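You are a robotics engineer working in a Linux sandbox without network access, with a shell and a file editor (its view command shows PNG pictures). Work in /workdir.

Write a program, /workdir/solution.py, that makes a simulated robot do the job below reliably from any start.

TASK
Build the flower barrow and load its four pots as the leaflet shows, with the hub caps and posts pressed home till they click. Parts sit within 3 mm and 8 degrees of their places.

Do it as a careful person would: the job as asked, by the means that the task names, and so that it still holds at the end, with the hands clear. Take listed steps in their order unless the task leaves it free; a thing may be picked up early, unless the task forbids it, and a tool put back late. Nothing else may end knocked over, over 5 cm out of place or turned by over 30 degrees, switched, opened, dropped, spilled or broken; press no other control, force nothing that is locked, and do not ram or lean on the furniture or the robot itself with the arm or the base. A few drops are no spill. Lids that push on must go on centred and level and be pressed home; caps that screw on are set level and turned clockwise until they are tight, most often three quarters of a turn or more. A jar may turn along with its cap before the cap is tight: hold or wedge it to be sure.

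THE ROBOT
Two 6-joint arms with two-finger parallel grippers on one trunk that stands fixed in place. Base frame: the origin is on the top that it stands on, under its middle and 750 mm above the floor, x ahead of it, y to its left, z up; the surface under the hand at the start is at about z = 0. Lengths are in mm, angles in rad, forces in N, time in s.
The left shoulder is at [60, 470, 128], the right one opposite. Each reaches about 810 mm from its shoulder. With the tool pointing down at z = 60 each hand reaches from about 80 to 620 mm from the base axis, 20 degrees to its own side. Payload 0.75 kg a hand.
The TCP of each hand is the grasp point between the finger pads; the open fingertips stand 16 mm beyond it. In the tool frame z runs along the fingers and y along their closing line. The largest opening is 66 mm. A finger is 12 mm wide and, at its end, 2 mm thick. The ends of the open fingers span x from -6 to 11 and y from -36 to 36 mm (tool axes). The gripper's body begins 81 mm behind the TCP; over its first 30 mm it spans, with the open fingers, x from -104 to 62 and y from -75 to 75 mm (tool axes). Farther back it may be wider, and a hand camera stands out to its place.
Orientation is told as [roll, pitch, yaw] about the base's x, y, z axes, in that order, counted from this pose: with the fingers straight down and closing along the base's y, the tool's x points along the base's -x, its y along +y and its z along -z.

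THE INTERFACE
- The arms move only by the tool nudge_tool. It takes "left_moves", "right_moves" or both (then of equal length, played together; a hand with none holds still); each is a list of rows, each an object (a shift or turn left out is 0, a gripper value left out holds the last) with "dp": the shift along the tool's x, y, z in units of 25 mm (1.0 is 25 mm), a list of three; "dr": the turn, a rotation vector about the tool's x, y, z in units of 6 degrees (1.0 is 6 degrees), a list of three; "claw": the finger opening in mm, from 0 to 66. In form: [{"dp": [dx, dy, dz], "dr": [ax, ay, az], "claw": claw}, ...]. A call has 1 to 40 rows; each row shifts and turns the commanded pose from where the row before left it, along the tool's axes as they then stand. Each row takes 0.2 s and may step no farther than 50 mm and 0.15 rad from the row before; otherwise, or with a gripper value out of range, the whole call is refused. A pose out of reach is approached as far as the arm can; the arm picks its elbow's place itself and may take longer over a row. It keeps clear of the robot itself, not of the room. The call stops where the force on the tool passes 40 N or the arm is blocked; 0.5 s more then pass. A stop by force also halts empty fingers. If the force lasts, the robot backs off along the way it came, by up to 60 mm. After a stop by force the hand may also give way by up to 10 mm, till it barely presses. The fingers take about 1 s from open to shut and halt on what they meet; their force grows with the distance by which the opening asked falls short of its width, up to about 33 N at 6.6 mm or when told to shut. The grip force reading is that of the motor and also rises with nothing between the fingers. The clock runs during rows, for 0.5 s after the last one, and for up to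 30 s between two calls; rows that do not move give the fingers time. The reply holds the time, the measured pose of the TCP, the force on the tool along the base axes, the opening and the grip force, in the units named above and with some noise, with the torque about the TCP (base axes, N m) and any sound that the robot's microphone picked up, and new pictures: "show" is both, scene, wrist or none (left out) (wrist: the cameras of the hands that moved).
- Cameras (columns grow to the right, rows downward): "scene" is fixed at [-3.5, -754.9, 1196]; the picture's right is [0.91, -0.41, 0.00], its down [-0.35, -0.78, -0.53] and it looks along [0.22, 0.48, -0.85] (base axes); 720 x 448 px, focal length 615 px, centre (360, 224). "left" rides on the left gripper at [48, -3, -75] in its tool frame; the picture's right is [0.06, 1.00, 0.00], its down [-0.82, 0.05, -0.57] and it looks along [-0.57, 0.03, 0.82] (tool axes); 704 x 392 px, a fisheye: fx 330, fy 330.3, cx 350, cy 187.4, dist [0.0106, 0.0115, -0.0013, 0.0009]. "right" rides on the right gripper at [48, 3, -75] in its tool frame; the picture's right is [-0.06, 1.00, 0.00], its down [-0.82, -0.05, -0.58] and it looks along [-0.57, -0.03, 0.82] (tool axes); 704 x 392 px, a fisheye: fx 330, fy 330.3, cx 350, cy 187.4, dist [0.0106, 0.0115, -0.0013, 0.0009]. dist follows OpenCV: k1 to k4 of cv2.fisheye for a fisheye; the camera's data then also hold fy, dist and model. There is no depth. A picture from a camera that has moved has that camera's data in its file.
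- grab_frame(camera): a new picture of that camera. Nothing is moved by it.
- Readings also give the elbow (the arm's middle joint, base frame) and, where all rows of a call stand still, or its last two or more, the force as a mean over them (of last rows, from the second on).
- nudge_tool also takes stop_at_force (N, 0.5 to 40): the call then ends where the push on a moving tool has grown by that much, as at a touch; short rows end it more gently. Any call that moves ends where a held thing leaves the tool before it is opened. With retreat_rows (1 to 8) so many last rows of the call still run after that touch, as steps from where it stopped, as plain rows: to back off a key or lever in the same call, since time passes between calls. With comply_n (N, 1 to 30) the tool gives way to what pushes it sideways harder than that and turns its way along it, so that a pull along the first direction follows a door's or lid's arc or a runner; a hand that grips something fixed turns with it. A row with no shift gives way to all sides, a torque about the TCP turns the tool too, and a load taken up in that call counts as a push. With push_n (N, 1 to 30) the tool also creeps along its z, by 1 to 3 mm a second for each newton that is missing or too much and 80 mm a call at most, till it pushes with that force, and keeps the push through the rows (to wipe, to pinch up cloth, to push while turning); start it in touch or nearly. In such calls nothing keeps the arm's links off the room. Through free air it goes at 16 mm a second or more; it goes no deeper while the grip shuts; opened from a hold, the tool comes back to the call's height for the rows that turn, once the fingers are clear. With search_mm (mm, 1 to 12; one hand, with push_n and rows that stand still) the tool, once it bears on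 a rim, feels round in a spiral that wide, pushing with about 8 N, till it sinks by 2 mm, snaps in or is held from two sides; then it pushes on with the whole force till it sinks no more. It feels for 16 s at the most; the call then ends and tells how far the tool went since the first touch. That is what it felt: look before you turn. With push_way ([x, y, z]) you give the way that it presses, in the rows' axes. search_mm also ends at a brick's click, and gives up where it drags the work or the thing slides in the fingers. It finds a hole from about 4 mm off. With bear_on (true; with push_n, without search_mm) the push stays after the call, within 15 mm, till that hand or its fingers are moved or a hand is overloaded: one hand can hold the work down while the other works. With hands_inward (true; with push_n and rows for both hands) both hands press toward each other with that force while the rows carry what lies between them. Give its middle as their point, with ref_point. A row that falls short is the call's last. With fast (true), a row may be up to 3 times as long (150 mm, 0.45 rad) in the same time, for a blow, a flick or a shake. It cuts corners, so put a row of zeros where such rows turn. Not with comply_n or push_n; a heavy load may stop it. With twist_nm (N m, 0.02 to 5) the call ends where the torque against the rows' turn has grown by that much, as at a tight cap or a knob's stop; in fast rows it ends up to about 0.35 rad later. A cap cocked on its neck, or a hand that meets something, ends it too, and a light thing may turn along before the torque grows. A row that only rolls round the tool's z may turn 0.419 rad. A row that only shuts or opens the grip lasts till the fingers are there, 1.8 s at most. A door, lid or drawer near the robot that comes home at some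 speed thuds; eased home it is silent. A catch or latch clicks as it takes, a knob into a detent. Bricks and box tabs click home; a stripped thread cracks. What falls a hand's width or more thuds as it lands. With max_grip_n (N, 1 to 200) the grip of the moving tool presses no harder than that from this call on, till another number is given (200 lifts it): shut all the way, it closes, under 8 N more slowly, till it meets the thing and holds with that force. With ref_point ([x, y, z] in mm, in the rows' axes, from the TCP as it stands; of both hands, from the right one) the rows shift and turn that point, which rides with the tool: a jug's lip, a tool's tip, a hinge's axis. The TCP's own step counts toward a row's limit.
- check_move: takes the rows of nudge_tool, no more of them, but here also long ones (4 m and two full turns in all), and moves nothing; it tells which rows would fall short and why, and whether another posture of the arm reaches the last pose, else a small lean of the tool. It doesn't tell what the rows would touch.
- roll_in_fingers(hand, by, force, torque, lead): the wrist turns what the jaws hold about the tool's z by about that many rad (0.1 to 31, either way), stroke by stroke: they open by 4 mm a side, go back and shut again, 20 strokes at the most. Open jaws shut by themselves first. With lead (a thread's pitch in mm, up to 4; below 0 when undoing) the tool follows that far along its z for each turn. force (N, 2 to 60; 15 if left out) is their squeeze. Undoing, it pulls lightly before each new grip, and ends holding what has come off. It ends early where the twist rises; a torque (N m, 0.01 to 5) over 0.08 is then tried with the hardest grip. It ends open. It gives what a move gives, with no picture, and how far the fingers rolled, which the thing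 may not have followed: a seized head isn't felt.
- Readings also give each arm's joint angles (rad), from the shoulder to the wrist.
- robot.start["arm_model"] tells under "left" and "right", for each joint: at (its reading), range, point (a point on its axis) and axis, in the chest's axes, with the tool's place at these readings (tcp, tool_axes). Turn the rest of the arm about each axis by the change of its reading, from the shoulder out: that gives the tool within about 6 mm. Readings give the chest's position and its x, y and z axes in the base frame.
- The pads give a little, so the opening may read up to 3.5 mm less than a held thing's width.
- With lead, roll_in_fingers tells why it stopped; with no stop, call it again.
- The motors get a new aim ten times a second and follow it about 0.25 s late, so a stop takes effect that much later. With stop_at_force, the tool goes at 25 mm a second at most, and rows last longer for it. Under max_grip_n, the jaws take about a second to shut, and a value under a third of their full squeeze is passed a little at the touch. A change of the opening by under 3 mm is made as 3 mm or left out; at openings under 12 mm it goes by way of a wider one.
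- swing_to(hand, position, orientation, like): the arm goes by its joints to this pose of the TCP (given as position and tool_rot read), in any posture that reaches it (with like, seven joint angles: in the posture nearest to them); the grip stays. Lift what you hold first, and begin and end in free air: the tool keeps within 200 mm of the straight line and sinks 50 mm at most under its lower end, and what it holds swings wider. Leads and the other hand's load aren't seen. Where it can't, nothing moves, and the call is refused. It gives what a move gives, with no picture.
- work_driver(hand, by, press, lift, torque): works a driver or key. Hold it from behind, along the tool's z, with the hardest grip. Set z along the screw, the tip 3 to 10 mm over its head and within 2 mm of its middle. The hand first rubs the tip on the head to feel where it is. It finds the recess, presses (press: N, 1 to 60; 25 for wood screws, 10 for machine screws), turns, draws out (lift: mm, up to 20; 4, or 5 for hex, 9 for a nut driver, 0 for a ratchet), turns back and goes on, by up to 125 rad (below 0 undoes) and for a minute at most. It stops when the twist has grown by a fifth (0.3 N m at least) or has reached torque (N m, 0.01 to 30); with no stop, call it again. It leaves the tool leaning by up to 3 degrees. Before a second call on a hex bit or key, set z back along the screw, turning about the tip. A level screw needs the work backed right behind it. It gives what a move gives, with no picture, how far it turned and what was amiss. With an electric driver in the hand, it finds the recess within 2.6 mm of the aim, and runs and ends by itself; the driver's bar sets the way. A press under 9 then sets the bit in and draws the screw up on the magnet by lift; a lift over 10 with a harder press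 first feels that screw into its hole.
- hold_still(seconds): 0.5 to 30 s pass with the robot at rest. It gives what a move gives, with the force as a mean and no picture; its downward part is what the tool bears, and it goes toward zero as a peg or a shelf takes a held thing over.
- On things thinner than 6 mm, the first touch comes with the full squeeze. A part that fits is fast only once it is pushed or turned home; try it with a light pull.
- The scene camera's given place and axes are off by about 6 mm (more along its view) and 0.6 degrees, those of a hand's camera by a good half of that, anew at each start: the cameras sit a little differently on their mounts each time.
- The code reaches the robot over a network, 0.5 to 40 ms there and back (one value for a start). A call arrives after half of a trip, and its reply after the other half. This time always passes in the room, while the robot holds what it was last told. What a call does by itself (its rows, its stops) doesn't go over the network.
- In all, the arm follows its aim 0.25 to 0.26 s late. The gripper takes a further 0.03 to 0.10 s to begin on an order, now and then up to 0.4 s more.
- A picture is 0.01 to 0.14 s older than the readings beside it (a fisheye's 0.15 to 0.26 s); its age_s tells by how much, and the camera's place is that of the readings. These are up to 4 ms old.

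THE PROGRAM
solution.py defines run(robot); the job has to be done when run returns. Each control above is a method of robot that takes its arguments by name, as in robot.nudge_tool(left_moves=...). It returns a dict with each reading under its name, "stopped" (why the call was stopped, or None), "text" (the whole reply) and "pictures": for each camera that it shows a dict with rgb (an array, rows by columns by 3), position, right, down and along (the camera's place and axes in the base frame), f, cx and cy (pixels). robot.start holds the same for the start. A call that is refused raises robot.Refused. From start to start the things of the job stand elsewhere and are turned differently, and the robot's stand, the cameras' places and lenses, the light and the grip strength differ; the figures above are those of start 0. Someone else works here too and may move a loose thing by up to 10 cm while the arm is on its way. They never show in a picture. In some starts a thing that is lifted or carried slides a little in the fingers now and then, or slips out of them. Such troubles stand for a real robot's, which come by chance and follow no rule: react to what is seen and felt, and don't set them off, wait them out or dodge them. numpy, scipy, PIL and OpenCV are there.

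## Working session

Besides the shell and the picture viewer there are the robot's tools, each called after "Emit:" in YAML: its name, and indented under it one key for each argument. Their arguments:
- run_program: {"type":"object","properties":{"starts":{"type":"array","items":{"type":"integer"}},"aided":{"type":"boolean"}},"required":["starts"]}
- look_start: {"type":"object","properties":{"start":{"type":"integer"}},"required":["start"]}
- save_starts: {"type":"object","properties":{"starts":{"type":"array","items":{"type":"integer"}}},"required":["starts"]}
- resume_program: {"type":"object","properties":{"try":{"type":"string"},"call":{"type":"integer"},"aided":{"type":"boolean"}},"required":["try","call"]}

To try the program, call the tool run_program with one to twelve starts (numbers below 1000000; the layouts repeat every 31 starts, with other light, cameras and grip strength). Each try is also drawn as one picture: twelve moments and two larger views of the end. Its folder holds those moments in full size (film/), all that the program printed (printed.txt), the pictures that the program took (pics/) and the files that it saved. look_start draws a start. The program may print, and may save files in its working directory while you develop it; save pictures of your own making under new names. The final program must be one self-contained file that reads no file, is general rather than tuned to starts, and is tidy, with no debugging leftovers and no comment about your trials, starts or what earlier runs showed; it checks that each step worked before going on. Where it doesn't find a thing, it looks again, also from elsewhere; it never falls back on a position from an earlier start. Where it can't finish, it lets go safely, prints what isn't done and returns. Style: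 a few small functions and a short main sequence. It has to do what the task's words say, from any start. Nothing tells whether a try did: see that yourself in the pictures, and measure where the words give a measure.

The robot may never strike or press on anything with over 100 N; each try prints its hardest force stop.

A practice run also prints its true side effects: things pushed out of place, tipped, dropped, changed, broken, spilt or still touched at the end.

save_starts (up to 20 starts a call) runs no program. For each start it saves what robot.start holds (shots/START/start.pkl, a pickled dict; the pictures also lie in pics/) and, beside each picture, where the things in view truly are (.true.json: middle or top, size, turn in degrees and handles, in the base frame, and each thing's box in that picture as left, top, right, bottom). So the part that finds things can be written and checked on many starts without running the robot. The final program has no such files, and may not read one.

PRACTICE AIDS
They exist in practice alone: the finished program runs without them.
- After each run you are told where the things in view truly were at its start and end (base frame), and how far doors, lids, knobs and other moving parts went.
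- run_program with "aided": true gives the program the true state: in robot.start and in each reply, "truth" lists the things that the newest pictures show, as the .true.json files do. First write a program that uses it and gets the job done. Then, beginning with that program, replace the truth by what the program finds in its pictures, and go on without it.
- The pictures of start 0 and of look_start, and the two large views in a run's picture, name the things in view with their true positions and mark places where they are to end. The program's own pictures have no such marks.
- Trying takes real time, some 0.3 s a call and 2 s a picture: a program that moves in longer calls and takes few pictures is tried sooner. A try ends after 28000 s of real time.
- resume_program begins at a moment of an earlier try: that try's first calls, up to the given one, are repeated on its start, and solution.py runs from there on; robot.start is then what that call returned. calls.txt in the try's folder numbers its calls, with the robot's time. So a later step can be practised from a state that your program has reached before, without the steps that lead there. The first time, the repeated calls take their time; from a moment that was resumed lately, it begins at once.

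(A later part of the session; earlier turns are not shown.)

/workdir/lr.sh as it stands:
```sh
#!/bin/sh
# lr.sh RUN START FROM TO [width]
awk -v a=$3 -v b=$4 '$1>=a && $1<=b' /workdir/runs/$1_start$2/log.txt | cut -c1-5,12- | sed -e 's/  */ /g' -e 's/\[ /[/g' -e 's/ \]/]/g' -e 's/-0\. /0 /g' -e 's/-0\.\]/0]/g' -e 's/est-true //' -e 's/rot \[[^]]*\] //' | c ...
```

```bash
cd /workdir; cat src/g_skills.py | head -420
```

```text
# ---------------------------------------------------------------- handling

RISE = 1.2  # how far a hand rides up when it presses sideways


def backed_off(tool, share=1.0):
    return shift(z=22 * share) @ tool @ shift(z=-28 * share)


def eyeing(tool):
    """The pose from which the camera sees what the fingers are to take."""
    return shift(z=20) @ tool @ shift(16, 0, -45)


def take_poses(tool):
    return [tool, backed_off(tool, 0.5), eyeing(tool)]


def put_poses(kind, place, hold):
    """The tool's poses with the part in its place, before it, and after letting go."""
    return [place @ hold, shift(z=40) @ place @ shift(z=kind.depth + 11) @ hold, backed_off(place @ hold)]


def ease(arm, room, poses, opening):
    """How well the hand can take these poses, by clearance, joint range and past troubles; below 0 it can't."""
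    joints = [arm.backward(pose) for pose in poses] if poses[0][2, 2] < -0.4 else [None]
    room_to_move = min(map(comfort, joints))
    if room_to_move < 0 or abs(np.diff(joints, axis=0)).max() > 0.7:
        return -1.0
    hand, gap = hand_balls(min(OPEN, round(opening))), min(14.0, *map(foot_gap, poses))
    for q in joints:
        balls = arm.balls(q, hand)
        gap = min(gap, room.gap(balls, fine=True, table=False))
        if gap < 0 or (balls[:, 2] < balls[:, 3] - 1).any():
            return -1.0
    troubles = sum(norm(joints[0] - other) < 0.5 for other in arm.shunned)
    return (gap + 30 * min(room_to_move, 0.45) - 4 * poses[0][2, 2]) * 0.7 ** troubles


def take_hold(cell, arm, part, hold, width):
    """Closes the fingers on a part, with the tool at this pose in the part's axes."""
    if arm.claw != OPEN:
        arm.set_claw(OPEN)
    part.ground()
    cell.handled = part
    cell.travel(arm, eyeing(part.pose @ hold))
    view = arm.look()
    carried = isinstance(part.parent, Thing) and sight(cell, view, part.parent, LOOSE, 10).good
    fallen = part.parent is None and part.pose[2, 2] < 0.95
    if not sight(cell, view, part, NUDGED if carried else LYING if fallen else LOOSE, 5 if carried else 10, alone=True).good:
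        raise Trouble(f"the {part.name} isn't where it was")
    opening = min(OPEN, width + part.kind.play)
    for thing in note_moves(cell, view, part.pose):
        if ease(arm, Room([thing]), take_poses(part.pose @ hold), opening) < 0:
            raise Trouble(f"the {thing.name} is in the way")
    if opening < OPEN:
        arm.set_claw(opening)
    arm.settle(backed_off(part.pose @ hold, 0.45), 2, 2, lax=Z)
    arm.settle(part.pose @ hold, 1.6, 3)
    arm.set_claw(0)
    if not max(0.5, width - 5) < arm.width < width + 4:
        withdraw(arm, opening)
        raise Trouble(f"the fingers didn't close on the {part.name}")
    part.put(part.pose, arm)
    part.local = shift(y=-apply(part.local @ hold, PINCH)[1]) @ part.local


def lift(arm):
    arm.slide(shift(z=14) @ arm.pose, 4, free=False, rest=0)
    arm.slide(shift(z=25) @ arm.pose)


def withdraw(arm, opening):
    arm.set_claw(min(OPEN, opening))
    arm.slide(backed_off(arm.pose, 0.5), 6, free=False, rest=0)
    arm.slide(backed_off(arm.pose, 0.8))


def set_down(cell, arm, thing, spot):
    def tool(height):
        return shift(z=height) @ spot @ inverse(thing.local)

    cell.travel(arm, tool(22))
    sight_load(cell, arm.look(), thing)
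    arm.settle(tool(6), 2.5, 2)
    arm.slide(tool(-1.5), 3, free=False)
    thing.put(shift(*(thing.pose - spot)[:2, 3]) @ spot, None)
    withdraw(arm, arm.width + 7)


def shed(cell, arm):
    """Lowers what a hand holds onto a free spot till it touches, and lets go; the thing then counts as lost."""
    thing, hand, room = cell.load(arm), cell.laden_hand(arm), Room(cell.standing())
    tools = [shift(x, -y * arm.side, hand[:, 2].max() + 30) @ DOWN for x, y in product(range(200, 450, 40), range(100, 450, 40))]
    cell.travel(arm, max(tools, key=lambda tool: min(90, room.gap(move_balls(tool, hand), table=False)) - apart(tool, arm.pose) / 50))
    arm.push(-Z, 4, 28)
    arm.relax()
    thing.put(level(thing.pose), None)
    thing.lost = True
    withdraw(arm, OPEN)


def touch(cell, arm, hold):
    """Sets shut fingertips on the barrow."""
    body = cell["body"]
    if arm.claw != OPEN:
        arm.set_claw(OPEN)
    cell.travel(arm, backed_off(body.pose @ hold, 1.5))
    if not sight(cell, arm.look(), body, LOOSE, 15).good:
        raise Trouble("the body isn't where it was")
    arm.set_claw(0)
    arm.settle(shift(z=8) @ body.pose @ hold, 2.5, 2)
    arm.slide(body.pose @ hold, 3, free=False, rest=0)


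def press_till_click(cell, arm):
    """Presses straight down, ever harder, till all push fits have clicked, and eases off the same way."""
    spot, lead, forces = arm.pose, np.zeros(3), [5, 11, 17, 22, 26, 30, 33]
    while forces:
        arm.press([(shift(*lead) @ spot, -forces[0] * Z)])
        lead += 0.7 * (apply(spot, PINCH) - apply(arm.pose, PINCH)) * [1, 1, 0]
        forces = forces[1:] if len(cell.clicks) < PUSH_FITS else []
    arm.press([(shift(*lead * share) @ spot, -17 * share * Z) for share in (1, 0.5, 0)] + [(shift(z=8) @ spot, 0 * Z)])


class Fitting:
    """A part on its way into its seat on a base."""

    def __init__(self, cell, job):
        self.cell, self.job, self.part, self.base = cell, job, cell[job.name], cell[job.base]
        self.kind, self.misses, self.on_posts = self.part.kind, [], self.part.kind in (AWNING, SIGN)
        self.clicks = sum(cell[j.name].kind.snaps for j in earlier(job) + [job])

    @property
    def arm(self):
        return self.part.parent

    @property
    def place(self):
        return self.base.pose @ self.job.seat

    @property
    def inward(self):
        return -self.place[:3, 2]

    @property
    def pegs(self):
        return apply(self.part.local, self.kind.pegs)

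    @property
    def clicked(self):
        """Whether all push fits up to this one have been heard to click home."""
        return len(self.cell.clicks) >= self.clicks

    def tool(self, out, aside=(0, 0), skew=0.0):
        """The tool's pose with the part so far out of its seat."""
        return self.place @ shift(*aside, out) @ spin("z", skew) @ inverse(self.part.local)

    def offsets(self):
        """Where the pegs are, in the seat's axes, from where they belong."""
        return apply(inverse(self.place) @ self.part.pose, self.kind.pegs) - self.kind.pegs

    def entered(self):
        offsets, upright = self.offsets(), -self.inward @ self.part.pose[:3, 2] > 0.95
        return bool(upright and -5 < offsets[:, 2].max() < self.kind.depth - 3.5 and norm(offsets[:, :2]).max() < 4)

    def lodged(self):
        """Tells whether the part, left to itself, has its pegs in their holes; it is then given the axes of its seat."""
        if self.part.parent in self.cell.arms:
            return False
        self.part.local = self.part.local @ max(self.kind.spins, key=lambda s: (inverse(self.place) @ self.part.pose @ s).trace())
        if self.entered():
            self.part.put(self.part.pose, self.base)
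        return self.entered()

    def look(self):
        """Corrects how the part lies in the fingers and where the base is."""
        view = self.arm.look()
        held = sight_load(self.cell, view, self.part, *(END_ON, ()) if self.kind in (RAIL, SIGN) else ())
        if self.kind is AWNING:
            self.watch()
        else:
            base = sight(self.cell, view, self.base, NUDGED)
            if base.quality < 0.65:
                base = sight(self.cell, view, self.base, SHOVED, 16)
            if not (base.good or base.hidden):
                raise Trouble(f"the {self.base.name} isn't where it was")
        if held.quality < 0.3 or self.kind is AWNING and not held.good:
            raise Trouble(f"the {self.part.name} lies askew in the fingers")

    def watch(self):
        """Has the other hand see where the base is under the part, which hides it from its own camera."""
        view = self.arm.mate.look()
        part = search(self.cell, view, self.part, WATCHED, 8)
        view.pose = shift(*(self.part.pose - part.pose)[:3, 3]) @ view.pose
        self.base.ground()
        if not (part.good and sight(self.cell, view, self.base, WATCHED_BASE, 16).good):
            raise Trouble(f"the {self.base.name} isn't where it was")

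    def witness(self):
        """Has the other hand look across the part, which its own camera sees end on; tells whether that saw it."""
        cell, part = self.cell, self.part
        view = look_at(cell, [part, self.base], [self.arm.mate], (200, 320), self.arm.pose[:3, 1]).look()
        base = search(cell, view, self.base, ROUGH, 10)
        view.pose = self.base.pose @ inverse(base.pose) @ view.pose
        return base.good and (sight_rail(cell, view, part) if self.kind is RAIL else sight_load(cell, view, part, SIDE_ON).good)

    def approach(self):
        """Brings the part near its seat, and sees how the two lie to each other."""
        cell, arm, self.misses = self.cell, self.arm, []
        self.base.ground()
        cell.travel(arm, shift(z=32) @ self.tool(self.kind.depth + 11))
        if self.kind is AWNING:
            look_at(cell, [self.part, self.base, cell["post 1"], cell["post 2"]], [arm.mate], (270, 380), clearance=55)
            return self.look()
        view = arm.look()
        seen = sight_load(cell, view, self.part, *(END_ON, ()) if self.kind is RAIL else ()).good
        if not sight(cell, view, self.base, LOOSE, 16).good:
            raise Trouble(f"the {self.base.name} isn't where it was")
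        if self.kind in (RAIL, SIGN):
            seen = self.witness() or self.witness()
            cell.park(arm.mate)
        if not seen:
            raise Trouble(f"the {self.part.name} lies askew in the fingers")

    def doubt(self):
        """How far off the pegs may be across their holes: most of all along the camera's sight."""
        ray = unit(apply(inverse(self.place), self.arm.view.pose[:3, 3]) - self.kind.pegs.mean(0))[:2]
        return 1.4 * np.eye(2) + np.outer(ray, ray) * (self.kind is not AWNING)

    def likeliest(self):
        """Where the hole most likely is, given where the pegs have missed it."""
        grid = np.array(list(product(np.arange(-3.9, 4, 0.3), repeat=2)))
        odds = np.exp(-norm((grid - self.part.lure) @ np.linalg.inv(self.doubt())) ** 2 / 1.5)
        for miss in self.misses:
            odds *= 1 - 0.7 * np.exp(-norm(grid - miss) ** 2 / 1.5)
        return grid[odds.argmax()]

    def lower(self, aside):
        """Lets the part down in short steps, each aimed anew so as not to bend the posts, till it is well in or held up."""
        for sunk in (-0.5, 2, 4.5, 7):
            self.arm.slide(self.tool(self.kind.depth - sunk, aside), free=False)
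            if self.offsets()[:, 2].mean() > self.kind.depth - sunk + 3:
                break

    def wiggle(self, aside):
        """Presses the pegs on their holes and, till they go in, rubs them round."""
        arm, depth, push, skew = self.arm, self.kind.depth, self.job.touch * self.inward, 1.2 * (len(self.kind.pegs) > 1)
        ring = [self.tool(depth - 2, aside + self.doubt() @ [cos(a), sin(a)], skew * sin(a * 1.5)) for a in np.arange(1, 12) * pi / 4]
        for poses in ring[:6], ring[6:] + [self.tool(depth - 2, aside)]:
            if not self.entered():
                arm.press([(pose, push) for pose in poses], self.pegs.mean(0))

    def peck(self):
        """Sets the pegs on their holes and feels for these; tells whether they went in."""
        arm, depth, aside, push = self.arm, self.kind.depth, self.likeliest(), self.job.touch * self.inward
        for out in (11, 7.5, 4.5):
            arm.slide(self.tool(depth + out, aside))
        self.look()
        arm.settle(self.tool(depth + 2.5, aside), 0.9, 4, self.pegs, self.inward)
        aside, held = aside - RISE * Z @ self.place[:3, :2], self.pegs[0]
        if self.on_posts:
            self.lower(aside)
        else:
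            steps = [(self.tool(depth - 2, aside), k * push) for k in (0, 0.3, 0.6, 1)]
            arm.press([(self.tool(depth + 0.5, aside), 0 * push)] + steps, self.pegs.mean(0))
        tried = self.offsets()[:, :2].mean(0)
        if self.kind is not AWNING:
            self.wiggle(aside)
        if self.kind.snaps:
            arm.push(self.inward, 7, 6, comply_n=2)
        self.look()
        if self.entered() or self.kind.snaps and self.clicked:
            return True
        self.misses.append(tried)
        if self.kind is CAP:  # the axle turns its mouth toward itself
            self.part.lure = np.clip(self.part.lure + arm.pose[:3, :3] @ (self.pegs[0] - held) @ self.place[:3, :2] / 2, -2, 2)
        self.back_out()
        return False

    def back_out(self):
        """Draws the part clear of its seat, if it is near."""
        offsets = self.offsets()
        if max(norm(offsets[:, :2]).min(), offsets[:, 2].min()) < self.kind.depth + 12:
            self.arm.relax()
            self.arm.slide(shift(*self.inward * min(-2, offsets[:, 2].min() - self.kind.depth - 6)) @ self.arm.pose, 4, free=False)

    def insert(self):
        """Finds the holes with the pegs, in a few rounds of tries."""
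        for _ in range(2):
            self.approach()
            if any(self.peck() for _ in range(4)):
                return
        raise Trouble(f"the {self.part.name} didn't go in")

    def push_home(self, again):
        """Pushes the part in, ever harder, till it is home; a push fit has to click. A cap slides in the fingers, so one push is all."""
        part = self.part
        for attempt in range(again, again + (1 if self.kind is CAP else 3)):
            self.arm.push(self.inward, min(30, 18 + 5 * attempt) if self.kind.snaps else 4 + 3 * attempt, comply_n=2)
            if self.kind is POST:  # it can't sink past its seat, so the fingers have slid down it
                part.local = part.local @ shift(z=max(0, -self.offsets()[0, 2]))
            self.look()
            if self.clicked if self.kind.snaps else self.offsets()[:, 2].max() < 1.5:
                return
            if not self.entered():
                raise Trouble(f"the {part.name} has missed its seat")
        if self.kind is POST and part.tumbled:
            self.back_out()
            part.local = part.local @ shift(z=105) @ OVER
            raise Trouble(f"the {part.name} is upside down")

    def let_go(self):
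        arm = self.arm
        if not self.on_posts:
            arm.relax()
        self.part.homes.append((self.base, self.job.seat))
        self.part.put(self.place if self.on_posts or self.kind.snaps and self.clicked else self.part.pose, self.base)
        withdraw(arm, arm.width + 7)
        arm.set_claw(OPEN)

    def fit(self, lodged):
        """Takes the held part home and lets go; after a trouble it leaves the part clear of its seat, or home."""
        try:
            if not lodged:
                self.insert()
            if lodged or not self.on_posts:
                self.push_home(lodged)
        except Trouble:
            if not (self.kind.snaps and self.clicked):
                self.back_out()
                raise
        self.let_go()

    def home(self, arm=None):
        """Looks whether the part sits in its place, first with this hand from where it is; a push fit must have clicked."""
        cell, part, rail = self.cell, self.part, self.kind is RAIL
        for attempt in range(3):
            if attempt or rail or not arm:
                arm = look_at(cell, [part, self.base], cell.free_arms, across=self.place[:3, 1] if rail else None)
            view = arm.look()
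            seen = sight(cell, view, self.base, LOOSE, 10).good and (
                sight_rail(cell, view, part, 3) if rail else sight(cell, view, part, SEATED, 6, alone=True).good)
            if seen and abs(self.offsets()).max() < (4.4 if rail else 2.8) and -self.inward @ part.pose[:3, 2] > cos(radians(6)):
                if self.clicked or not self.kind.snaps:
                    part.local = self.job.seat
                return self.clicked or not self.kind.snaps
        return False
```

```bash
cd /workdir; ./lr.sh 030 226 440 480 220 | grep -v -E "relax|claw|look_at|LOOK|note_moves" | head -90
```

```text
 441 move l 4 to [327.3 109. 51.9] err [0.3 0.4 0.5] F [0.1 0.1 -1.1] w 4.0 
 442 move l 3 to [327.6 109.4 77.4] err [-0.6 0.9 1.5] F [-0.4 0.6 -2.2] w 4.0 
 442 approach
 443 move l 7 to [266.9 13.3 122.7] err [0. -0.4 1.1] F [-2.3 4.9 -0.8] w 4.0 
 444 sight_load rail 2 q 0.75 n 93 moved [0.1 0.1 0.1 0 0. -0.1] [[5. -0.2 0.3] yaw -0.8 tilt 0.1/0]
 444 search body q 0.95 n 76 moved [0.7 -1.6 -0.4 -0.3 -0.7 1.4] [[4.2 -1.7 -0.1] yaw 0.9 tilt 0.7/0]
 444 witness
 445 move r 10 to [181.4 -131.8 265.1] err [1.6 -3.3 -1.9] F [0.7 -0.7 1.] w 66.0 
 446 search body q 0.77 n 361 moved [-0.4 0.4 -0.1 -0.5 0.3 -1.7] [[3.9 -1.6 -0.4] yaw -0.9 tilt 0.9/0]
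 446 sight_rail True moved [-0.9 0 -2. 0 -2. 0] [[3.8 -0.3 -2.1] yaw -0.8 tilt 2.1/0]
 446 -> witness True offsets [1. -1.6 51.9] [1.1 2.3 48.6]
 447 move r 10 to [246.5 -420. 279.] err [3.7 -1.4 2.2] F [-0.5 0.2 -1.1] w 66.0 
 447 -> approach None offsets [1. -1.8 51.8] [1.1 2.3 48.5]
 447 peck
 448 move l 3 to [267.1 13.3 90.9] err [0.5 0.1 0.] F [1.3 -0.9 0.7] w 4.0 
 449 move l 1 to [267.1 13.2 87.4] err [-0.1 -0.4 0.4] F [1.7 -4.3 0.1] w 4.0 
 450 move l 1 to [267.1 13.2 84.4] err [-0.3 -0.6 -0.4] F [1.1 -0.6 1.5] w 4.0 
 450 look
 451 sight_load rail 2 q 0.58 n 71 moved [0. 0.1 0. 0.2 0. -0.1] [[4. -0.1 -1.5] yaw -0.3 tilt 0.6/1]
 451 search body q 0.55 n 56 moved [0.4 -0.4 -0.7 0 0. -0.4] [[4.5 -2.3 -0.8] yaw 0.5 tilt 0.7/0]
 451 search body q 0.59 n 59 moved [0.1 0 -0.3 0 0 0] [[4.6 -2.4 -1.1] yaw 0.5 tilt 0.7/0]
 451 -> look None offsets [-1.1 0.1 12.8] [-1.1 -0.4 13.]
 452 move l 1 to [267.8 12.3 81.4] err [-0.1 0.2 0.4] F [-0.7 -1.8 1.3] w 4.0 
 453 move l 5 to [267.8 12.3 76.9] err [0.4 0.8 -2.9] F [-0.9 2.3 5.9] w 4.0 push [0.1 -0.1 -7.]
 453 offsets [0. 1. 3.1] [0. 0.7 3.3] mateF [1.9 0.8 -1.1]
 453 look
 454 sight_load rail 2 q 0.58 n 72 moved [0. 0 0. -0.1 0 0.] [[4.5 -0.6 -3.2] yaw -0.3 tilt 0.6/3]
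 454 search body q 0.63 n 64 moved [0.1 -0.1 0.1 0 -0.1 -0.1] [[4.6 -2.5 -0.9] yaw 0.4 tilt 0.8/0]
 454 search body q 0.66 n 65 moved [0 0 0 0 0 0] [[4.6 -2.5 -1.] yaw 0.4 tilt 0.8/0]
 454 -> look None offsets [0. 1.2 2.9] [0. 0.7 3.3]
 454 -> peck True offsets [0. 1.2 2.9] [0. 0.7 3.3]
 454 push_home False
 455 PUSH l 4 moved [0 0. 0] F [-1.8 1.4 5.8]
 455 offsets [-0.1 1.3 2.8] [-0.1 0.7 3.5] mateF [0.6 0.4 -0.3]
 455 look
 456 sight_load rail 2 q 0.56 n 70 moved [0. 0. 0. 0 0 0.] [[4.5 -0.5 -3.] yaw -0.3 tilt 0.5/3]
 456 search body q 0.56 n 55 moved [0.1 -0.1 0 0 0 0] [[4.6 -2.5 -1.] yaw 0.4 tilt 0.9/0]
 456 search body q 0.58 n 57 moved [0. 0 -0.1 0 0 0] [[4.6 -2.6 -1.] yaw 0.4 tilt 0.9/0]
 456 -> look None offsets [-0.1 1.4 3.] [-0.1 0.8 3.7]
 457 PUSH l 7 moved [0. 0. 0.] F [-1.3 0.4 8.1]
 457 offsets [-0.1 1.4 3.] [-0.1 0.8 3.7] mateF [1. 0.3 0.2]
 457 look
 458 sight_load rail 2 q 0.57 n 70 moved [0. 0. 0. 0 0 0] [[4.5 -0.5 -3.] yaw -0.3 tilt 0.5/3]
 458 search body q 0.61 n 61 moved [0. 0 0. 0 0 0.] [[4.7 -2.6 -1.] yaw 0.5 tilt 0.9/0]
 458 search body q 0.61 n 61 moved [0. 0 0 0 0 0.] [[4.7 -2.6 -1.] yaw 0.5 tilt 1.0/0]
 458 -> look None offsets [-0.1 1.3 3.] [-0.1 0.8 3.8]
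 459 PUSH l 10 moved [0.1 -0.1 -0.1] F [-0.3 1.1 11.]
 459 offsets [0 1.2 2.8] [0 0.6 3.9] mateF [1.4 0.4 1.1]
 459 look
 460 sight_load rail 2 q 0.63 n 78 moved [0. 0 0. -0.1 0 0.1] [[3.6 -0.7 -3.] yaw -0.2 tilt 0.5/3]
 460 search body q 0.66 n 66 moved [0. -0.1 -0.2 0 0 0.1] [[4.7 -2.6 -1.2] yaw 0.5 tilt 1.0/0]
 460 -> look None offsets [0. 1.3 3.1] [0. 0.6 4.2]
 460 -> push_home None offsets [0. 1.3 3.1] [0. 0.6 4.2]
 461 withdraw left 11.0
 463 move l 5 to [268.6 13.1 98.9] err [0.3 0.5 -1.6] F [-0.2 -0.7 -1.4] w 11.0 
 464 move l 4 to [269.6 13.4 137.3] err [-0.6 1.7 -1.8] F [0.1 1. -1.9] w 11.0 
 465 home left
 466 move l 19 to [232.6 110.8 135.3] err [-0.4 1.2 -3.8] F [2. -3.4 0.4] w 65.5 
 467 search body q 0.72 n 379 moved [-1.3 1.8 1.7 0 0.5 -0.9] [[4.1 -0.9 0.3] yaw -0.3 tilt 0.6/0]
 467 sight_rail True moved [0.2 0 3.5 0 3.5 0.] [[4.5 0.9 2.1] yaw -1.0 tilt 3.7/3]
 468 move r 13 to [227.3 -40.6 136.6] err [-3. 0.3 -3.4] F [0.9 0.2 0.5] w 66.0 
 469 search body q 0.80 n 332 moved [-0.9 -0.3 0.1 -0.2 -0.1 -0.3] [[3.1 -1. 0.4] yaw -0.6 tilt 0.8/0]
 469 sight_rail True moved [0.7 0 -4.5 0. -3. 0.] [[3.8 1. -2.4] yaw -1.3 tilt 0.8/3]
 469 -> home True offsets [0. 0. 0.] [0 0 0.]
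 469 press_posts
 469 === JOB post 1 real 1403s cpu 61s
 469 do_job post 1
 470 move r 13 to [246.5 -420. 279.] err [-1.3 0.4 1.4] F [1.7 0.5 0.4] w 66.0 
 470 take_hold left post 1 [3.5 0. 77.] 12
 471 move l 18 to [330. 188.8 151.] err [0.1 2.8 1.] F [0.3 -0.7 2.2] w 65.5 
 472 search block q 1.00 n 109 moved [-0.6 0.2 0. -0.2 0.1 -0.1] [[4.9 0.3 0.] yaw -0.2 tilt 0.2/0]
 472 search post 1 q 0.72 n 73 moved [0 -0.6 0. 0.2 0. 0] [[5.4 -1.1 0] yaw 29.8 tilt 0.2/0]
 474 move l 4 to [344.4 181.9 108.5] err [0.7 0.4 1.1] F [0.3 -0.6 1.] w 29.5 
 475 move l 2 to [344.4 181.9 86.] err [-1.9 -2.1 0.5] F [0.2 -0.9 1.4] w 29.5 
 476 move l 1 to [344.4 181.9 86.] err [-0.8 -1.5 0.1] F [-1.8 2. -0.2] w 29.5 
 477 move l 1 to [344.4 181.9 86.] err [0.2 -0.7 -0.8] F [2.8 -2.9 0.2] w 29.5 
 479 move l 4 to [345. 182. 99.1] err [0.3 -0.4 -0.7] F [-0.1 -0.3 -2.5] w 10.5 
 480 move l 3 to [345.3 181.6 123.4] err [0.2 -0.2 0.5] F [0.7 0.5 -1.5] w 10.5 
```

```bash
cd /workdir; grep -n "RAIL" src/e_things.py src/b_shapes.py | head; grep -n -A32 "^def sight_rail" src/fa_seeing.py; cat src/i_main.py | head -190
```

```text
src/e_things.py:83:RAIL = Kind(rail_shape(), [((-85, 85), (-3, 3), (-8, 25))],
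src/e_things.py:104:            "rail 1": (RAIL, shift(0, -75, 20)), "rail 2": (RAIL, shift(0, -30, 20)),
src/e_things.py:222:        fitted = [job.name for job in self.done if self[job.name].kind not in (WHEEL, RAIL)]
117:def sight_rail(cell, view, rail, span=18):
118-    """Corrects the pose of a rail, seen from the side, by its even face and sharp outline; tells whether it was seen."""
119-    eye = apply(inverse(rail.pose), view.pose[:3, 3])
120-    x, z = np.meshgrid(np.arange(-112, 112.1, 0.5), np.arange(-22, 38.1, 0.5))
121-    spots = np.dstack([x, np.full_like(x, 2.6 * np.sign(eye[1])), z])
122-    rays, depth = unit(spots - eye).reshape(-1, 3), norm(spots - eye)
123-    hit = rail.kind.shape.cast(eye, rays)[0].reshape(x.shape)
124-    hidden = cell.cover(view, [rail]).cast(view.pose[:3, 3], rays @ rail.pose[:3, :3].T, 1)[0].reshape(x.shape) < depth
125-    shown = (view.shows(view.project(apply(rail.pose, spots))) & ~hidden)[..., None]
126-    face, whole = (cv2.GaussianBlur(np.float32(mask), (0, 0), 1.2) for mask in (abs(hit - depth) < 2.5, np.isfinite(hit)))
127-    outline = (slopes_of(face) / 2 + slopes_of(whole)) * shown * np.where((z < 3) | (abs(x) > 83), 2, 1)[..., None]
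128-    even, found = (face > 0.95)[..., None] * shown, []
129-    pattern = np.float32(outline / (outline.sum((0, 1)) + 300) - even / (2 * even.sum() + 600))[20:-20, 2 * span:-2 * span]
130-    for tilt in np.arange(-12, 12.1, 0.5):
131-        pose = rail.pose @ spin("y", tilt)
132-        edges = np.tanh(slopes_of(np.log(sample(view.rgb, view.project(apply(pose, spots))) + 20)) / 0.6)
133-        _, score, _, (i, j) = cv2.minMaxLoc(cv2.matchTemplate(edges, pattern, cv2.TM_CCORR))
134-        found.append((score, pose @ shift(i / 2 - span, 0, j / 2 - 10)))
135-    score, pose = max(found, key=first)
136-    if score > 0.45:
137-        rail.put(pose, rail.parent)
138-    return score > 0.45
139-
140-
141-def solve_offsets(cell, sightings):
142-    """Finds the joint offsets, and the body's place, that best explain how the body was seen; gives the misfit."""
143-    body = cell["body"]
144-
145-    def place(x):
146-        return shift(x[12], x[13]) @ body.pose @ turn("z", x[14] / 100)
147-
148-    def misfit(x):
149-        offsets, back = dict(zip(cell.arms, x[:12].reshape(2, 6) / 100)), inverse(place(x))
# ---------------------------------------------------------------- building

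TRIES = 10


def do_job(cell, job):
    """Picks a part up, fits it while the other hand holds the barrow, and checks it."""
    fitting, part = Fitting(cell, job), cell[job.name]
    empty_hands(cell, part)
    cell.handled = part
    if fitting.lodged() and (fitting.clicked or not part.kind.snaps) and fitting.home():
        return
    lodged = fitting.lodged()
    way = plan_job(cell, job, lodged) or make_way(cell, job) or plan_job(cell, job, lodged := fitting.lodged())
    if way is None:
        raise Trouble(f"there is no way to fit the {job.name}")
    arm, helper = way.arm, way.arm.mate
    way.take(cell, part, lodged)
    if job.steady_at:
        if not lodged and clearance(helper.filled([cell["body"].pose @ way.steadying], OPEN), arm.filled([arm.pose], OPEN)) < 70:
            cell.park(arm)
        touch(cell, helper, way.steadying)
        helper.push(-Z, job.weight, 12, bear_on=True)
    fitting.fit(lodged)
    if job.steady_at:
        helper.relax()
        withdraw(helper, 0)
    if not fitting.home(helper if part.kind is AWNING else arm):
        raise Trouble(f"the {job.name} isn't home")
    if job.steady_at:
        cell.park_both()


def press_posts(cell):
    """Presses on the awning's ridge, toward either end, till the posts that it has loosened have clicked home again."""
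    body, awning = cell["body"], cell["awning"]
    for spot in RIDGE * 3:
        if awning.parent is body and len(cell.clicks) < PUSH_FITS:
            site = Site(body.pose, [thing for thing in cell.standing() if thing not in (body, awning)])
            ways = [(score, hold, arm) for arm in cell.arms for score, hold, _ in site.steadyings(arm, (spot,))]
            for _, hold, arm in sorted(ways, key=first)[-1:]:
                cell.park(arm.mate)
                touch(cell, arm, hold)
                press_till_click(cell, arm)
                withdraw(arm, 0)


def draw_back(cell):
    """Raises the hands and parks them; a part that has left the fingers counts as lost."""
    for arm in cell.arms:
        arm.relax()
    for arm in sorted(cell.arms, key=lambda arm: not cell.load(arm)):
        load = cell.load(arm)
        if load:
            arm.set_claw(0)
        if load and arm.width < 0.5:
            load.put(level(load.pose), None)
            load.lost = True
        higher = arm.backward(backed_off(arm.pose))
        higher = higher if comfort(higher) > -0.05 else raised(arm, arm.joints, arm.pose[2, 3] + 45)
        if higher is not None and arm.pose[2, 3] < 250:
            arm.shunned.append(arm.joints)
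            arm.follow(between(arm, [arm.joints, higher]), free=False)
        if not cell.load(arm):
            arm.set_claw(OPEN)
    cell.park_both()


def recover(cell):
    """After a trouble: draws the hands back, and finds the body and whatever else may have moved."""
    draw_back(cell)
    for arm in cell.arms:
        if cell.load(arm) and sight_load(cell, arm.look(), cell.load(arm)).quality < 0.4:
            shed(cell, arm)
            cell.park(arm)
    doubtful = [cell["body"], cell.handled, cell.handled.root]
    survey(cell, [t for t in cell.standing() if t in doubtful or t.lost and t.pose[2, 3] > -500])


def persist(cell, step):
    """Does a step; after a trouble it recovers and tries again."""
    for attempt in range(TRIES):
        try:
            if attempt:
                recover(cell)
            return step()
        except Trouble:
            if attempt == TRIES - 1:
                raise


def get_ready(cell):
    """Calibrates the cameras and the joints, and finds everything on the table."""
    for arm in cell.arms:
        cell.park(arm)
        calibrate_mount(arm)
    survey(cell, [cell["body"]])
    persist(cell, lambda: calibrate_joints(cell))
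    persist(cell, lambda: examine(cell, cell["body"]))
    persist(cell, lambda: survey(cell, [cell[name] for name in ON_TABLE], 5))
    cell.things.remove(cell["unseen"])
    cell.ready = True


def match_caps(cell):
    """Names the caps so that each lies toward the side of the barrow that it is for."""
    one, two = cell["cap 1"], cell["cap 2"]
    if (one.pose - two.pose)[:3, 3] @ cell["body"].pose[:3, 1] < 0:
        one.name, two.name = two.name, one.name


def build(cell):
    get_ready(cell)
    persist(cell, lambda: make_room(cell))
    match_caps(cell)
    for job in JOBS:
        persist(cell, lambda: do_job(cell, job))
        cell.done.append(job)
        persist(cell, lambda: press_posts(cell))
        del cell.clicks[Fitting(cell, job).clicks:]
        for arm in cell.arms:
            arm.shunned.clear()


def run(robot):
    cell = Cell(robot)
    try:
        build(cell)
    except Trouble as trouble:
        print(f"Gave up, as {trouble}. Not done: {', '.join(job.name for job in JOBS if job not in cell.done)}.")
    for step in draw_back, empty_hands, draw_back:
        with suppress(Trouble):
            step(cell)
```

```bash
cd /workdir; ls runs/030_start226 | head; ls runs/030_start226/pics | sed -n 95,125p | tr '\n' ' '; cat sheet.py | head -30; cat lr.sh
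```

```text
calls.txt
film
film.png
log.txt
o
pics
printed.txt
solution.py
state_119.pkl
state_193.pkl
212_left.json 212_left.png 215_left.json 215_left.png 225_left.json 225_left.png 232_right.json 232_right.png 241_right.json 241_right.png 249_left.json 249_left.png 260_right.json 260_right.png 268_left.json 268_left.png 272_left.json 272_left.png 280_left.json 280_left.png 282_left.json 282_left.png 293_left.json 293_left.png 298_right.json 298_right.png 308_left.json 308_left.png 315_right.json 315_right.png 320_right.json import sys,cv2,numpy as np,glob
d=glob.glob('/workdir/runs/'+sys.argv[1]+'*')[0] if '_' not in sys.argv[1] else '/workdir/runs/'+sys.argv[1].replace('_','_start')
args=[a for a in sys.argv[2:] if ':' not in a]; crop=[a for a in sys.argv[2:] if ':' in a]
ims=[cv2.imread(d+'/o/%03d.jpg'%int(a)) for a in args]
if crop: x0,y0,x1,y1=map(int,crop[0].split(':')); ims=[i[2*y0:2*y1,2*x0:2*x1] for i in ims]
for i,a in zip(ims,args): cv2.putText(i,a,(8,i.shape[0]-10),0,1.0,(255,255,255),2)
c=1 if len(ims)==1 else 2 if len(ims)<=4 or not crop else 3
while len(ims)%c: ims.append(ims[0]*0)
o=np.vstack([np.hstack(ims[i:i+c]) for i in range(0,len(ims),c)]); s=min(1,1500/o.shape[1])
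cv2.imwrite('/workdir/v/a.png',cv2.resize(o,None,fx=s,fy=s,interpolation=cv2.INTER_AREA))
#!/bin/sh
# lr.sh RUN START FROM TO [width]
awk -v a=$3 -v b=$4 '$1>=a && $1<=b' /workdir/runs/$1_start$2/log.txt | cut -c1-5,12- | sed -e 's/  */ /g' -e 's/\[ /[/g' -e 's/ \]/]/g' -e 's/-0\. /0 /g' -e 's/-0\.\]/0]/g' -e 's/est-true //' -e 's/rot \[[^]]*\] //' | cut -c1-${5:-150}
```

```bash
cd /workdir; sed -n 78,112p src/e_things.py; grep -n -A22 "^def rail_shape" src/b_shapes.py; ls runs/030_start226/pics | grep -E "^(45|46)" | tr '\n' ' '; python - <<'E'
import cv2,numpy as np
d='/workdir/runs/030_start226/pics/'
ims=[cv2.imread(d+n) for n in ('451_left.png','460_left.png','467_left.png','469_right.png')]
print([i is None for i in ims])
ims=[i for i in ims if i is not None]
cv2.imwrite('/workdir/v/a.png',np.vstack([np.hstack(ims[:2]),np.hstack(ims[2:4])]))
E
# statistics of rail pushes and home checks in the aided runs
for f in runs/02[679]_start*/log.txt runs/030_start*/log.txt; do awk -v f=$f '/=== JOB/{job=$0; sub(/.*JOB /,"",job); split(job,a," "); job=a[1]" "a[2]} job ~ /^rail/ && /-> push_home/{s=$0; sub(/.*offsets/,"",s); print f, job, s}' $f; done | sed -e 's/runs.//' -e 's/.log.txt//' -e 's/  */ /g' | cut -c1-100 | head -90
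```

```text
CAP = Kind(cap_shape(), [(9, (0, 16))], grips((0, 0, 11.5), 18, (54, 50, 46)) + grips((0, 0, 9), 18, LEANS + (35, -35), 5)
           + grips((0, 0, -6), 18, (45, -45), 30, OVER) + side_grips(18, 7),
           ROUND, rests=(0, 90), falls=(133, 180), pegs=[(0, 0, 0)], depth=8, play=18, snaps=True)
POTS = {"white pot": pot_kind(PALE, PINK), "blue pot": pot_kind(BLUE, YELLOW),
        "yellow pot": pot_kind(YELLOW, PURPLE), "purple pot": pot_kind(PURPLE, PALE)}
RAIL = Kind(rail_shape(), [((-85, 85), (-3, 3), (-8, 25))],
            [way for x in (0, 50, -50) for way in grips((x, 0, 18), 6, (0, -8, 8), abs(x) / 8)] + flat_grips(24.5, 12, 2, 43.6, 6.2),
            rests=(90,), falls=(0,), pegs=[(65, 0, -8), (-65, 0, -8)], depth=8)
POST = Kind(post_shape(), [(6, (-8, 116))], grips((0, 0, 66), 12, LEANS) + grips((-2, 0, 66), 12, (45,), 28)
            + grips((2, 0, 66), 12, (-45,), 12) + side_grips(12, 54, 22, 84),
            ROUND, rests=(90,), pegs=[(0, 0, -8)], depth=8, play=18, snaps=True)
LYING_POST = post_shape(0.85)  # lit from above, its flanks fade into its shadow
AWNING = Kind(awning_shape(), [((-122, 122), (-30, 30), (0, 23))], awning_grips(),
              rests=(0, 180), pegs=[(108, 0, 11), (-108, 0, 11)], depth=11)
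SIGN = Kind(sign_shape(), [((-35, 35), (-2, 2), (-9, 24))],
            [way for x in (0, 16, -16) for way in grips((x, 0, 15), 4, LEANS, abs(x) / 4)] + flat_grips(24, 12, 3, 24)
            + grips((-24, 0, 15), 4, (42,), 40) + grips((24, 0, 15), 4, (-42,), 40),
            rests=(90,), falls=(0,), pegs=[(10, 0, -9), (-10, 0, -9)], depth=9)
LEAFLET = Kind(leaflet_shape(), [((15 * i, 193), (-213, 213), (0, 29 * i + 29)) for i in range(9)])
STAND = Kind(Shape(), [(48, (0, 110)), ((-250, 15), (-28, 28), (0, 600))])
FOOT = Kind(Shape(), [(104, (0, 18)), (74, (0, 85)), (62, (0, 170)), ((-200, -60), (-52, 52), (0, 65))])
UNSEEN = Kind(Shape(), [((-100, 700), (-650, 650), (0, 140)), ((440, 700), (-340, 340), (0, 200)), ((475, 700), (-340, 340), (0, 265))])
BARROW = Kind(Shape(), [((-122, 122), (-40, 40), (0, 170)), ((-84, -26), (-78, 78), (0, 59)), ((120, 162), (-32, 32), (0, 53))])

ON_TABLE = {"body": BODY, "block": BLOCK, "awning": AWNING, "leaflet": LEAFLET, **POTS, "cap 1": CAP, "cap 2": CAP}
ON_BLOCK = {"wheel 1": (WHEEL, shift(46, 78, 37) @ FLAT), "wheel 2": (WHEEL, shift(-40, 78, 37) @ FLAT),
            "rail 1": (RAIL, shift(0, -75, 20)), "rail 2": (RAIL, shift(0, -30, 20)),
            "post 1": (POST, shift(0, 25, 20)), "post 2": (POST, shift(-55, 25, 20)), "sign": (SIGN, shift(52, 25, 20))}


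class Thing:
    """A thing with its pose relative to what carries it: another thing, a hand or (None) the table.

    While it is lost, its pose is where it was last; its homes are the (carrier, pose) that it may have dropped into,
    and its decoys the poses at which it only seemed to lie. Once it has tumbled, its ends may have been mistaken.
146:def rail_shape():
147-    pitch = 11.5
148-    s = Shape(2.5, pitch)
149-    s.box((-85, 85), (-3, 3), (0, 6), WHITE, edges=False)
150-    s.box((-85, 85), (-3, 3), (15, 19), WHITE, edges=False)
151-    top = np.array([(-4.1, 0, 19), (-4.1, 0, 22), (0, 0, 25.8), (4.1, 0, 22), (4.1, 0, 19)])
152-    window = np.array([(4.1, 0, 6), (4.1, 0, 15), (pitch - 4.1, 0, 15), (pitch - 4.1, 0, 6), (4.1, 0, 6)])
153-    for x in np.arange(-7, 8) * pitch:
154-        s.prism(np.vstack([top[1:4], top[::4] - 13 * Z]) + (x, -2.5, 0), 5 * Y, WHITE, edges=False)
155-        for corner in top[1:4] + x * X:
156-            s.line(corner - 2.5 * Y, corner + 2.5 * Y)
157-        for k, outline in product(SIDES, [top] + [window] * bool(x < 80)):
158-            s.path(outline + (x, 2.5 * k, 0))
159-    for k in SIDES:
160-        s.path([(85, 3 * k, 0), (-85, 3 * k, 0), (-85, 3 * k, 19), (85, 3 * k, 19), (85, 3 * k, 0)])
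161-        s.line((85 * k, -3, 0), (85 * k, 3, 0))
162-        s.tube((65 * k, 0, -8), (65 * k, 0, 0), 2.2, rims=(1, 0))
163-    return s
164-
165-
166-def post_shape(girth=1.0):
167-    s = Shape(2.5)
168-    s.tube(0 * Z, 105 * Z, 6 * girth, TAN)
453_left.json 453_left.png 463_left.json 463_left.png 465_right.json 465_right.png [True, True, True, True]
026_start111 rail 1 [-0.1 0.5 -0.2] [-0.1 0.3 0.8]
026_start111 rail 1 [-0.9 0.4 -0. ] [-0.9 0.1 0.4]
026_start111 rail 2 [-0.2 0.5 2.5] [-0.2 -0.1 3.3]
026_start112 rail 2 [0.1 0.7 1.9] [0.1 1.2 2.4]
026_start112 rail 2 [0.4 1.1 0.7] [0.4 0.8 2.3]
027_start120 rail 1 [-0.7 0.7 -0.4] [-0.7 0.8 1.3]
027_start120 rail 2 [-0.7 0.3 0.2] [-0.7 0. 0.7]
027_start121 rail 1 [ 0.2 -1.4 0.7] [ 0.2 -2.1 -0.7]
027_start121 rail 2 [ 0.6 1.8 -0.9] [ 0.6 0.3 -3. ]
027_start122 rail 1 [-0.5 -0.6 0. ] [-0.4 -0.4 0.6]
027_start122 rail 2 [ 0.1 -0.3 0.9] [ 0.1 -0. 0.6]
027_start123 rail 1 [ 0.5 -0.4 -0.2] [ 0.5 -0.6 -0.6]
027_start123 rail 2 [ 0.2 0. -0. ] [ 0.2 0.2 -0.4]
027_start124 rail 1 [-0.9 0.4 -0.9] [-0.9 -0.2 0.3]
027_start124 rail 2 [-0.7 1.2 -1.2] [-0.7 0.6 0.6]
027_start125 rail 1 [-0. 0.3 -0.8] [-0. 0.4 -0.2]
027_start125 rail 2 [-2.6 -2.5 -0.6] [-2.5 1.3 1.1]
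027_start125 rail 2 [-1. -0.2 -1. ] [-1. -0. -0.5]
027_start126 rail 1 [ 0.5 -1. 1.5] [ 0.5 -0.6 0.4]
027_start126 rail 2 [-0.5 -0.5 1.6] [-0.5 -0.6 0.8]
027_start127 rail 1 [ 0.4 -1.2 -1.8] [ 0.4 -1.4 -1.6]
027_start127 rail 2 [-0.5 0.7 0.7] [-0.5 2.3 1.4]
027_start128 rail 1 [0. 0.5 0. ] [ 0. 0.7 -0.2]
027_start128 rail 2 [ 0.8 -0.5 -0.8] [ 0.8 2.1 -0.7]
027_start128 rail 2 [-0.4 -0.6 3.9] [-0.4 -0.7 4.4]
027_start129 rail 1 [-0.1 -1. -0.8] [-0.1 -1.1 -0.5]
027_start129 rail 2 [ 0.4 1.3 -0.5] [0.4 0.4 1.2]
027_start130 rail 1 [ 0.1 0.6 -0.4] [0.1 0.8 0.6]
027_start130 rail 2 [-1.3 -0.1 0.9] [-1.3 -0.5 1.5]
027_start131 rail 1 [-0.8 -0.9 0.2] [-0.8 -0.4 0.5]
027_start131 rail 2 [-0.5 -0.2 0.9] [-0.5 2.1 0.3]
029_start203 rail 1 [-0.5 0.4 -0.2] [-0.5 0.6 0.5]
029_start203 rail 2 [-0.1 1.8 -0.8] [-0.1 0.5 1. ]
029_start205 rail 1 [ 0.5 -1. -0.1] [ 0.6 0. -1.6]
029_start205 rail 2 [ 1.3 -0.5 -0.3] [ 1.3 -0.3 -1.3]
029_start212 rail 1 [ 0.1 0.1 -0.3] [0.1 0.3 0.2]
029_start212 rail 2 [1. 0.2 0.2] [ 1. 1.2 -0.9]
029_start213 rail 1 [ 0.2 0.3 -0.8] [0.2 0.5 0.7]
029_start213 rail 2 [-0.3 0.9 -0.4] [-0.3 1. 0.3]
029_start214 rail 1 [ 0.5 -1.5 -0.9] [ 0.5 -1.7 -2.4]
029_start214 rail 2 [ 0.6 1.4 -0.3] [ 0.6 0.8 -1.6]
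029_start215 rail 1 [-0.2 -0.7 -0.3] [-0.2 -0.3 -0. ]
029_start215 rail 2 [ 0.3 -1.4 -0.6] [ 0.3 0.1 -0.4]
029_start216 rail 2 [ 0.1 0.5 -0.7] [ 0.1 1.3 -0.7]
029_start217 rail 1 [-0.2 -0.7 -0.7] [-0.2 -0.6 0.4]
029_start217 rail 2 [-1.1 0.2 -2. ] [-1.1 0.3 1. ]
029_start218 rail 1 [ 0.1 -0.7 -0.4] [ 0.1 -0.4 0.7]
029_start218 rail 2 [-0.5 1.8 -0.3] [-0.5 -0.1 1.4]
029_start220 rail 1 [ 0.2 1.3 -1.1] [ 0.2 1.3 -0.1]
029_start220 rail 2 [-0.8 0.9 -1.3] [-0.7 -0.7 0.6]
029_start221 rail 1 [ 0.6 -1.6 -0.1] [ 0.6 -1.9 -1.7]
029_start221 rail 2 [ 0.8 1.5 -0.9] [ 0.8 1.1 -2.3]
030_start212 rail 1 [ 0. -0.1 3.4] [ 0. -0.1 1.8]
030_start212 rail 2 [ 0.4 -1.6 -0.7] [ 0.4 -2.1 -1.3]
030_start216 rail 1 [ 0.9 -0.5 0.4] [ 0.9 -0.5 -0. ]
030_start216 rail 2 [ 0.5 -1. -0.2] [ 0.5 -0.7 -0.9]
030_start219 rail 1 [ 0.4 -1.1 0. ] [ 0.4 -0.9 -1. ]
030_start219 rail 2 [ 1.3 1.2 -0.5] [ 1.3 -0.4 -2.5]
030_start222 rail 1 [ 0.4 -1. -0.4] [ 0.4 -0.9 -0.6]
030_start222 rail 2 [ 1.2 0.6 -0.1] [ 1.2 -1.7 1. ]
030_start223 rail 1 [-0.6 0.5 -1.9] [-0.6 -0.2 0.2]
030_start223 rail 2 [-0.9 0.8 3.2] [-0.8 2.4 3.9]
030_start224 rail 1 [0.7 1.1 0.3] [ 0.7 1.3 -0.9]
030_start224 rail 2 [ 0.8 -0.7 0.9] [ 0.8 -0.5 -0.4]
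030_start225 rail 1 [ 0.5 -0.1 0.2] [ 0.5 -0.5 -0.3]
030_start225 rail 2 [-0.2 0.6 0. ] [-0.2 -0.8 0.1]
030_start226 rail 1 [-0. 0.4 0.4] [-0. 0.3 1.3]
030_start226 rail 2 [0. 1.3 3.1] [0. 0.6 4.2]
030_start227 rail 1 [ 0.2 -1.2 0.1] [ 0.2 -0.9 0.9]
030_start227 rail 2 [0.3 0.4 1.2] [0.3 2.6 1.3]
030_start228 rail 1 [ 0.5 -0.8 0.6] [ 0.5 -0.4 0.1]
030_start228 rail 2 [ 0.6 -0.2 -0.2] [ 0.6 -1.3 -1.8]
030_start229 rail 1 [-0.2 -0.9 -1.8] [-0.2 -1.7 -0.7]
030_start229 rail 2 [ 0.3 0.6 -0.5] [0.3 1.2 0.2]
030_start230 rail 1 [-0.4 -0.2 -1.5] [-0.4 -0.7 -0.7]
030_start230 rail 2 [-0.2 -0.3 0.1] [-0.2 -0.5 0.4][ WARN:0@0.010] global loadsave.cpp:275 findDecoder imread_('/workdir/runs/030_start226/pics/451_left.png'): can't open/read file: check file path/integrity
[ WARN:0@0.011] global loadsave.cpp:275 findDecoder imread_('/workdir/runs/030_start226/pics/460_left.png'): can't open/read file: check file path/integrity
[ WARN:0@0.011] global loadsave.cpp:275 findDecoder imread_('/workdir/runs/030_start226/pics/467_left.png'): can't open/read file: check file path/integrity
[ WARN:0@0.011] global loadsave.cpp:275 findDecoder imread_('/workdir/runs/030_start226/pics/469_right.png'): can't open/read file: check file path/integrity
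Traceback (most recent call last):
  File "<stdin>", line 6, in <module>
ValueError: need at least one array to concatenate
```

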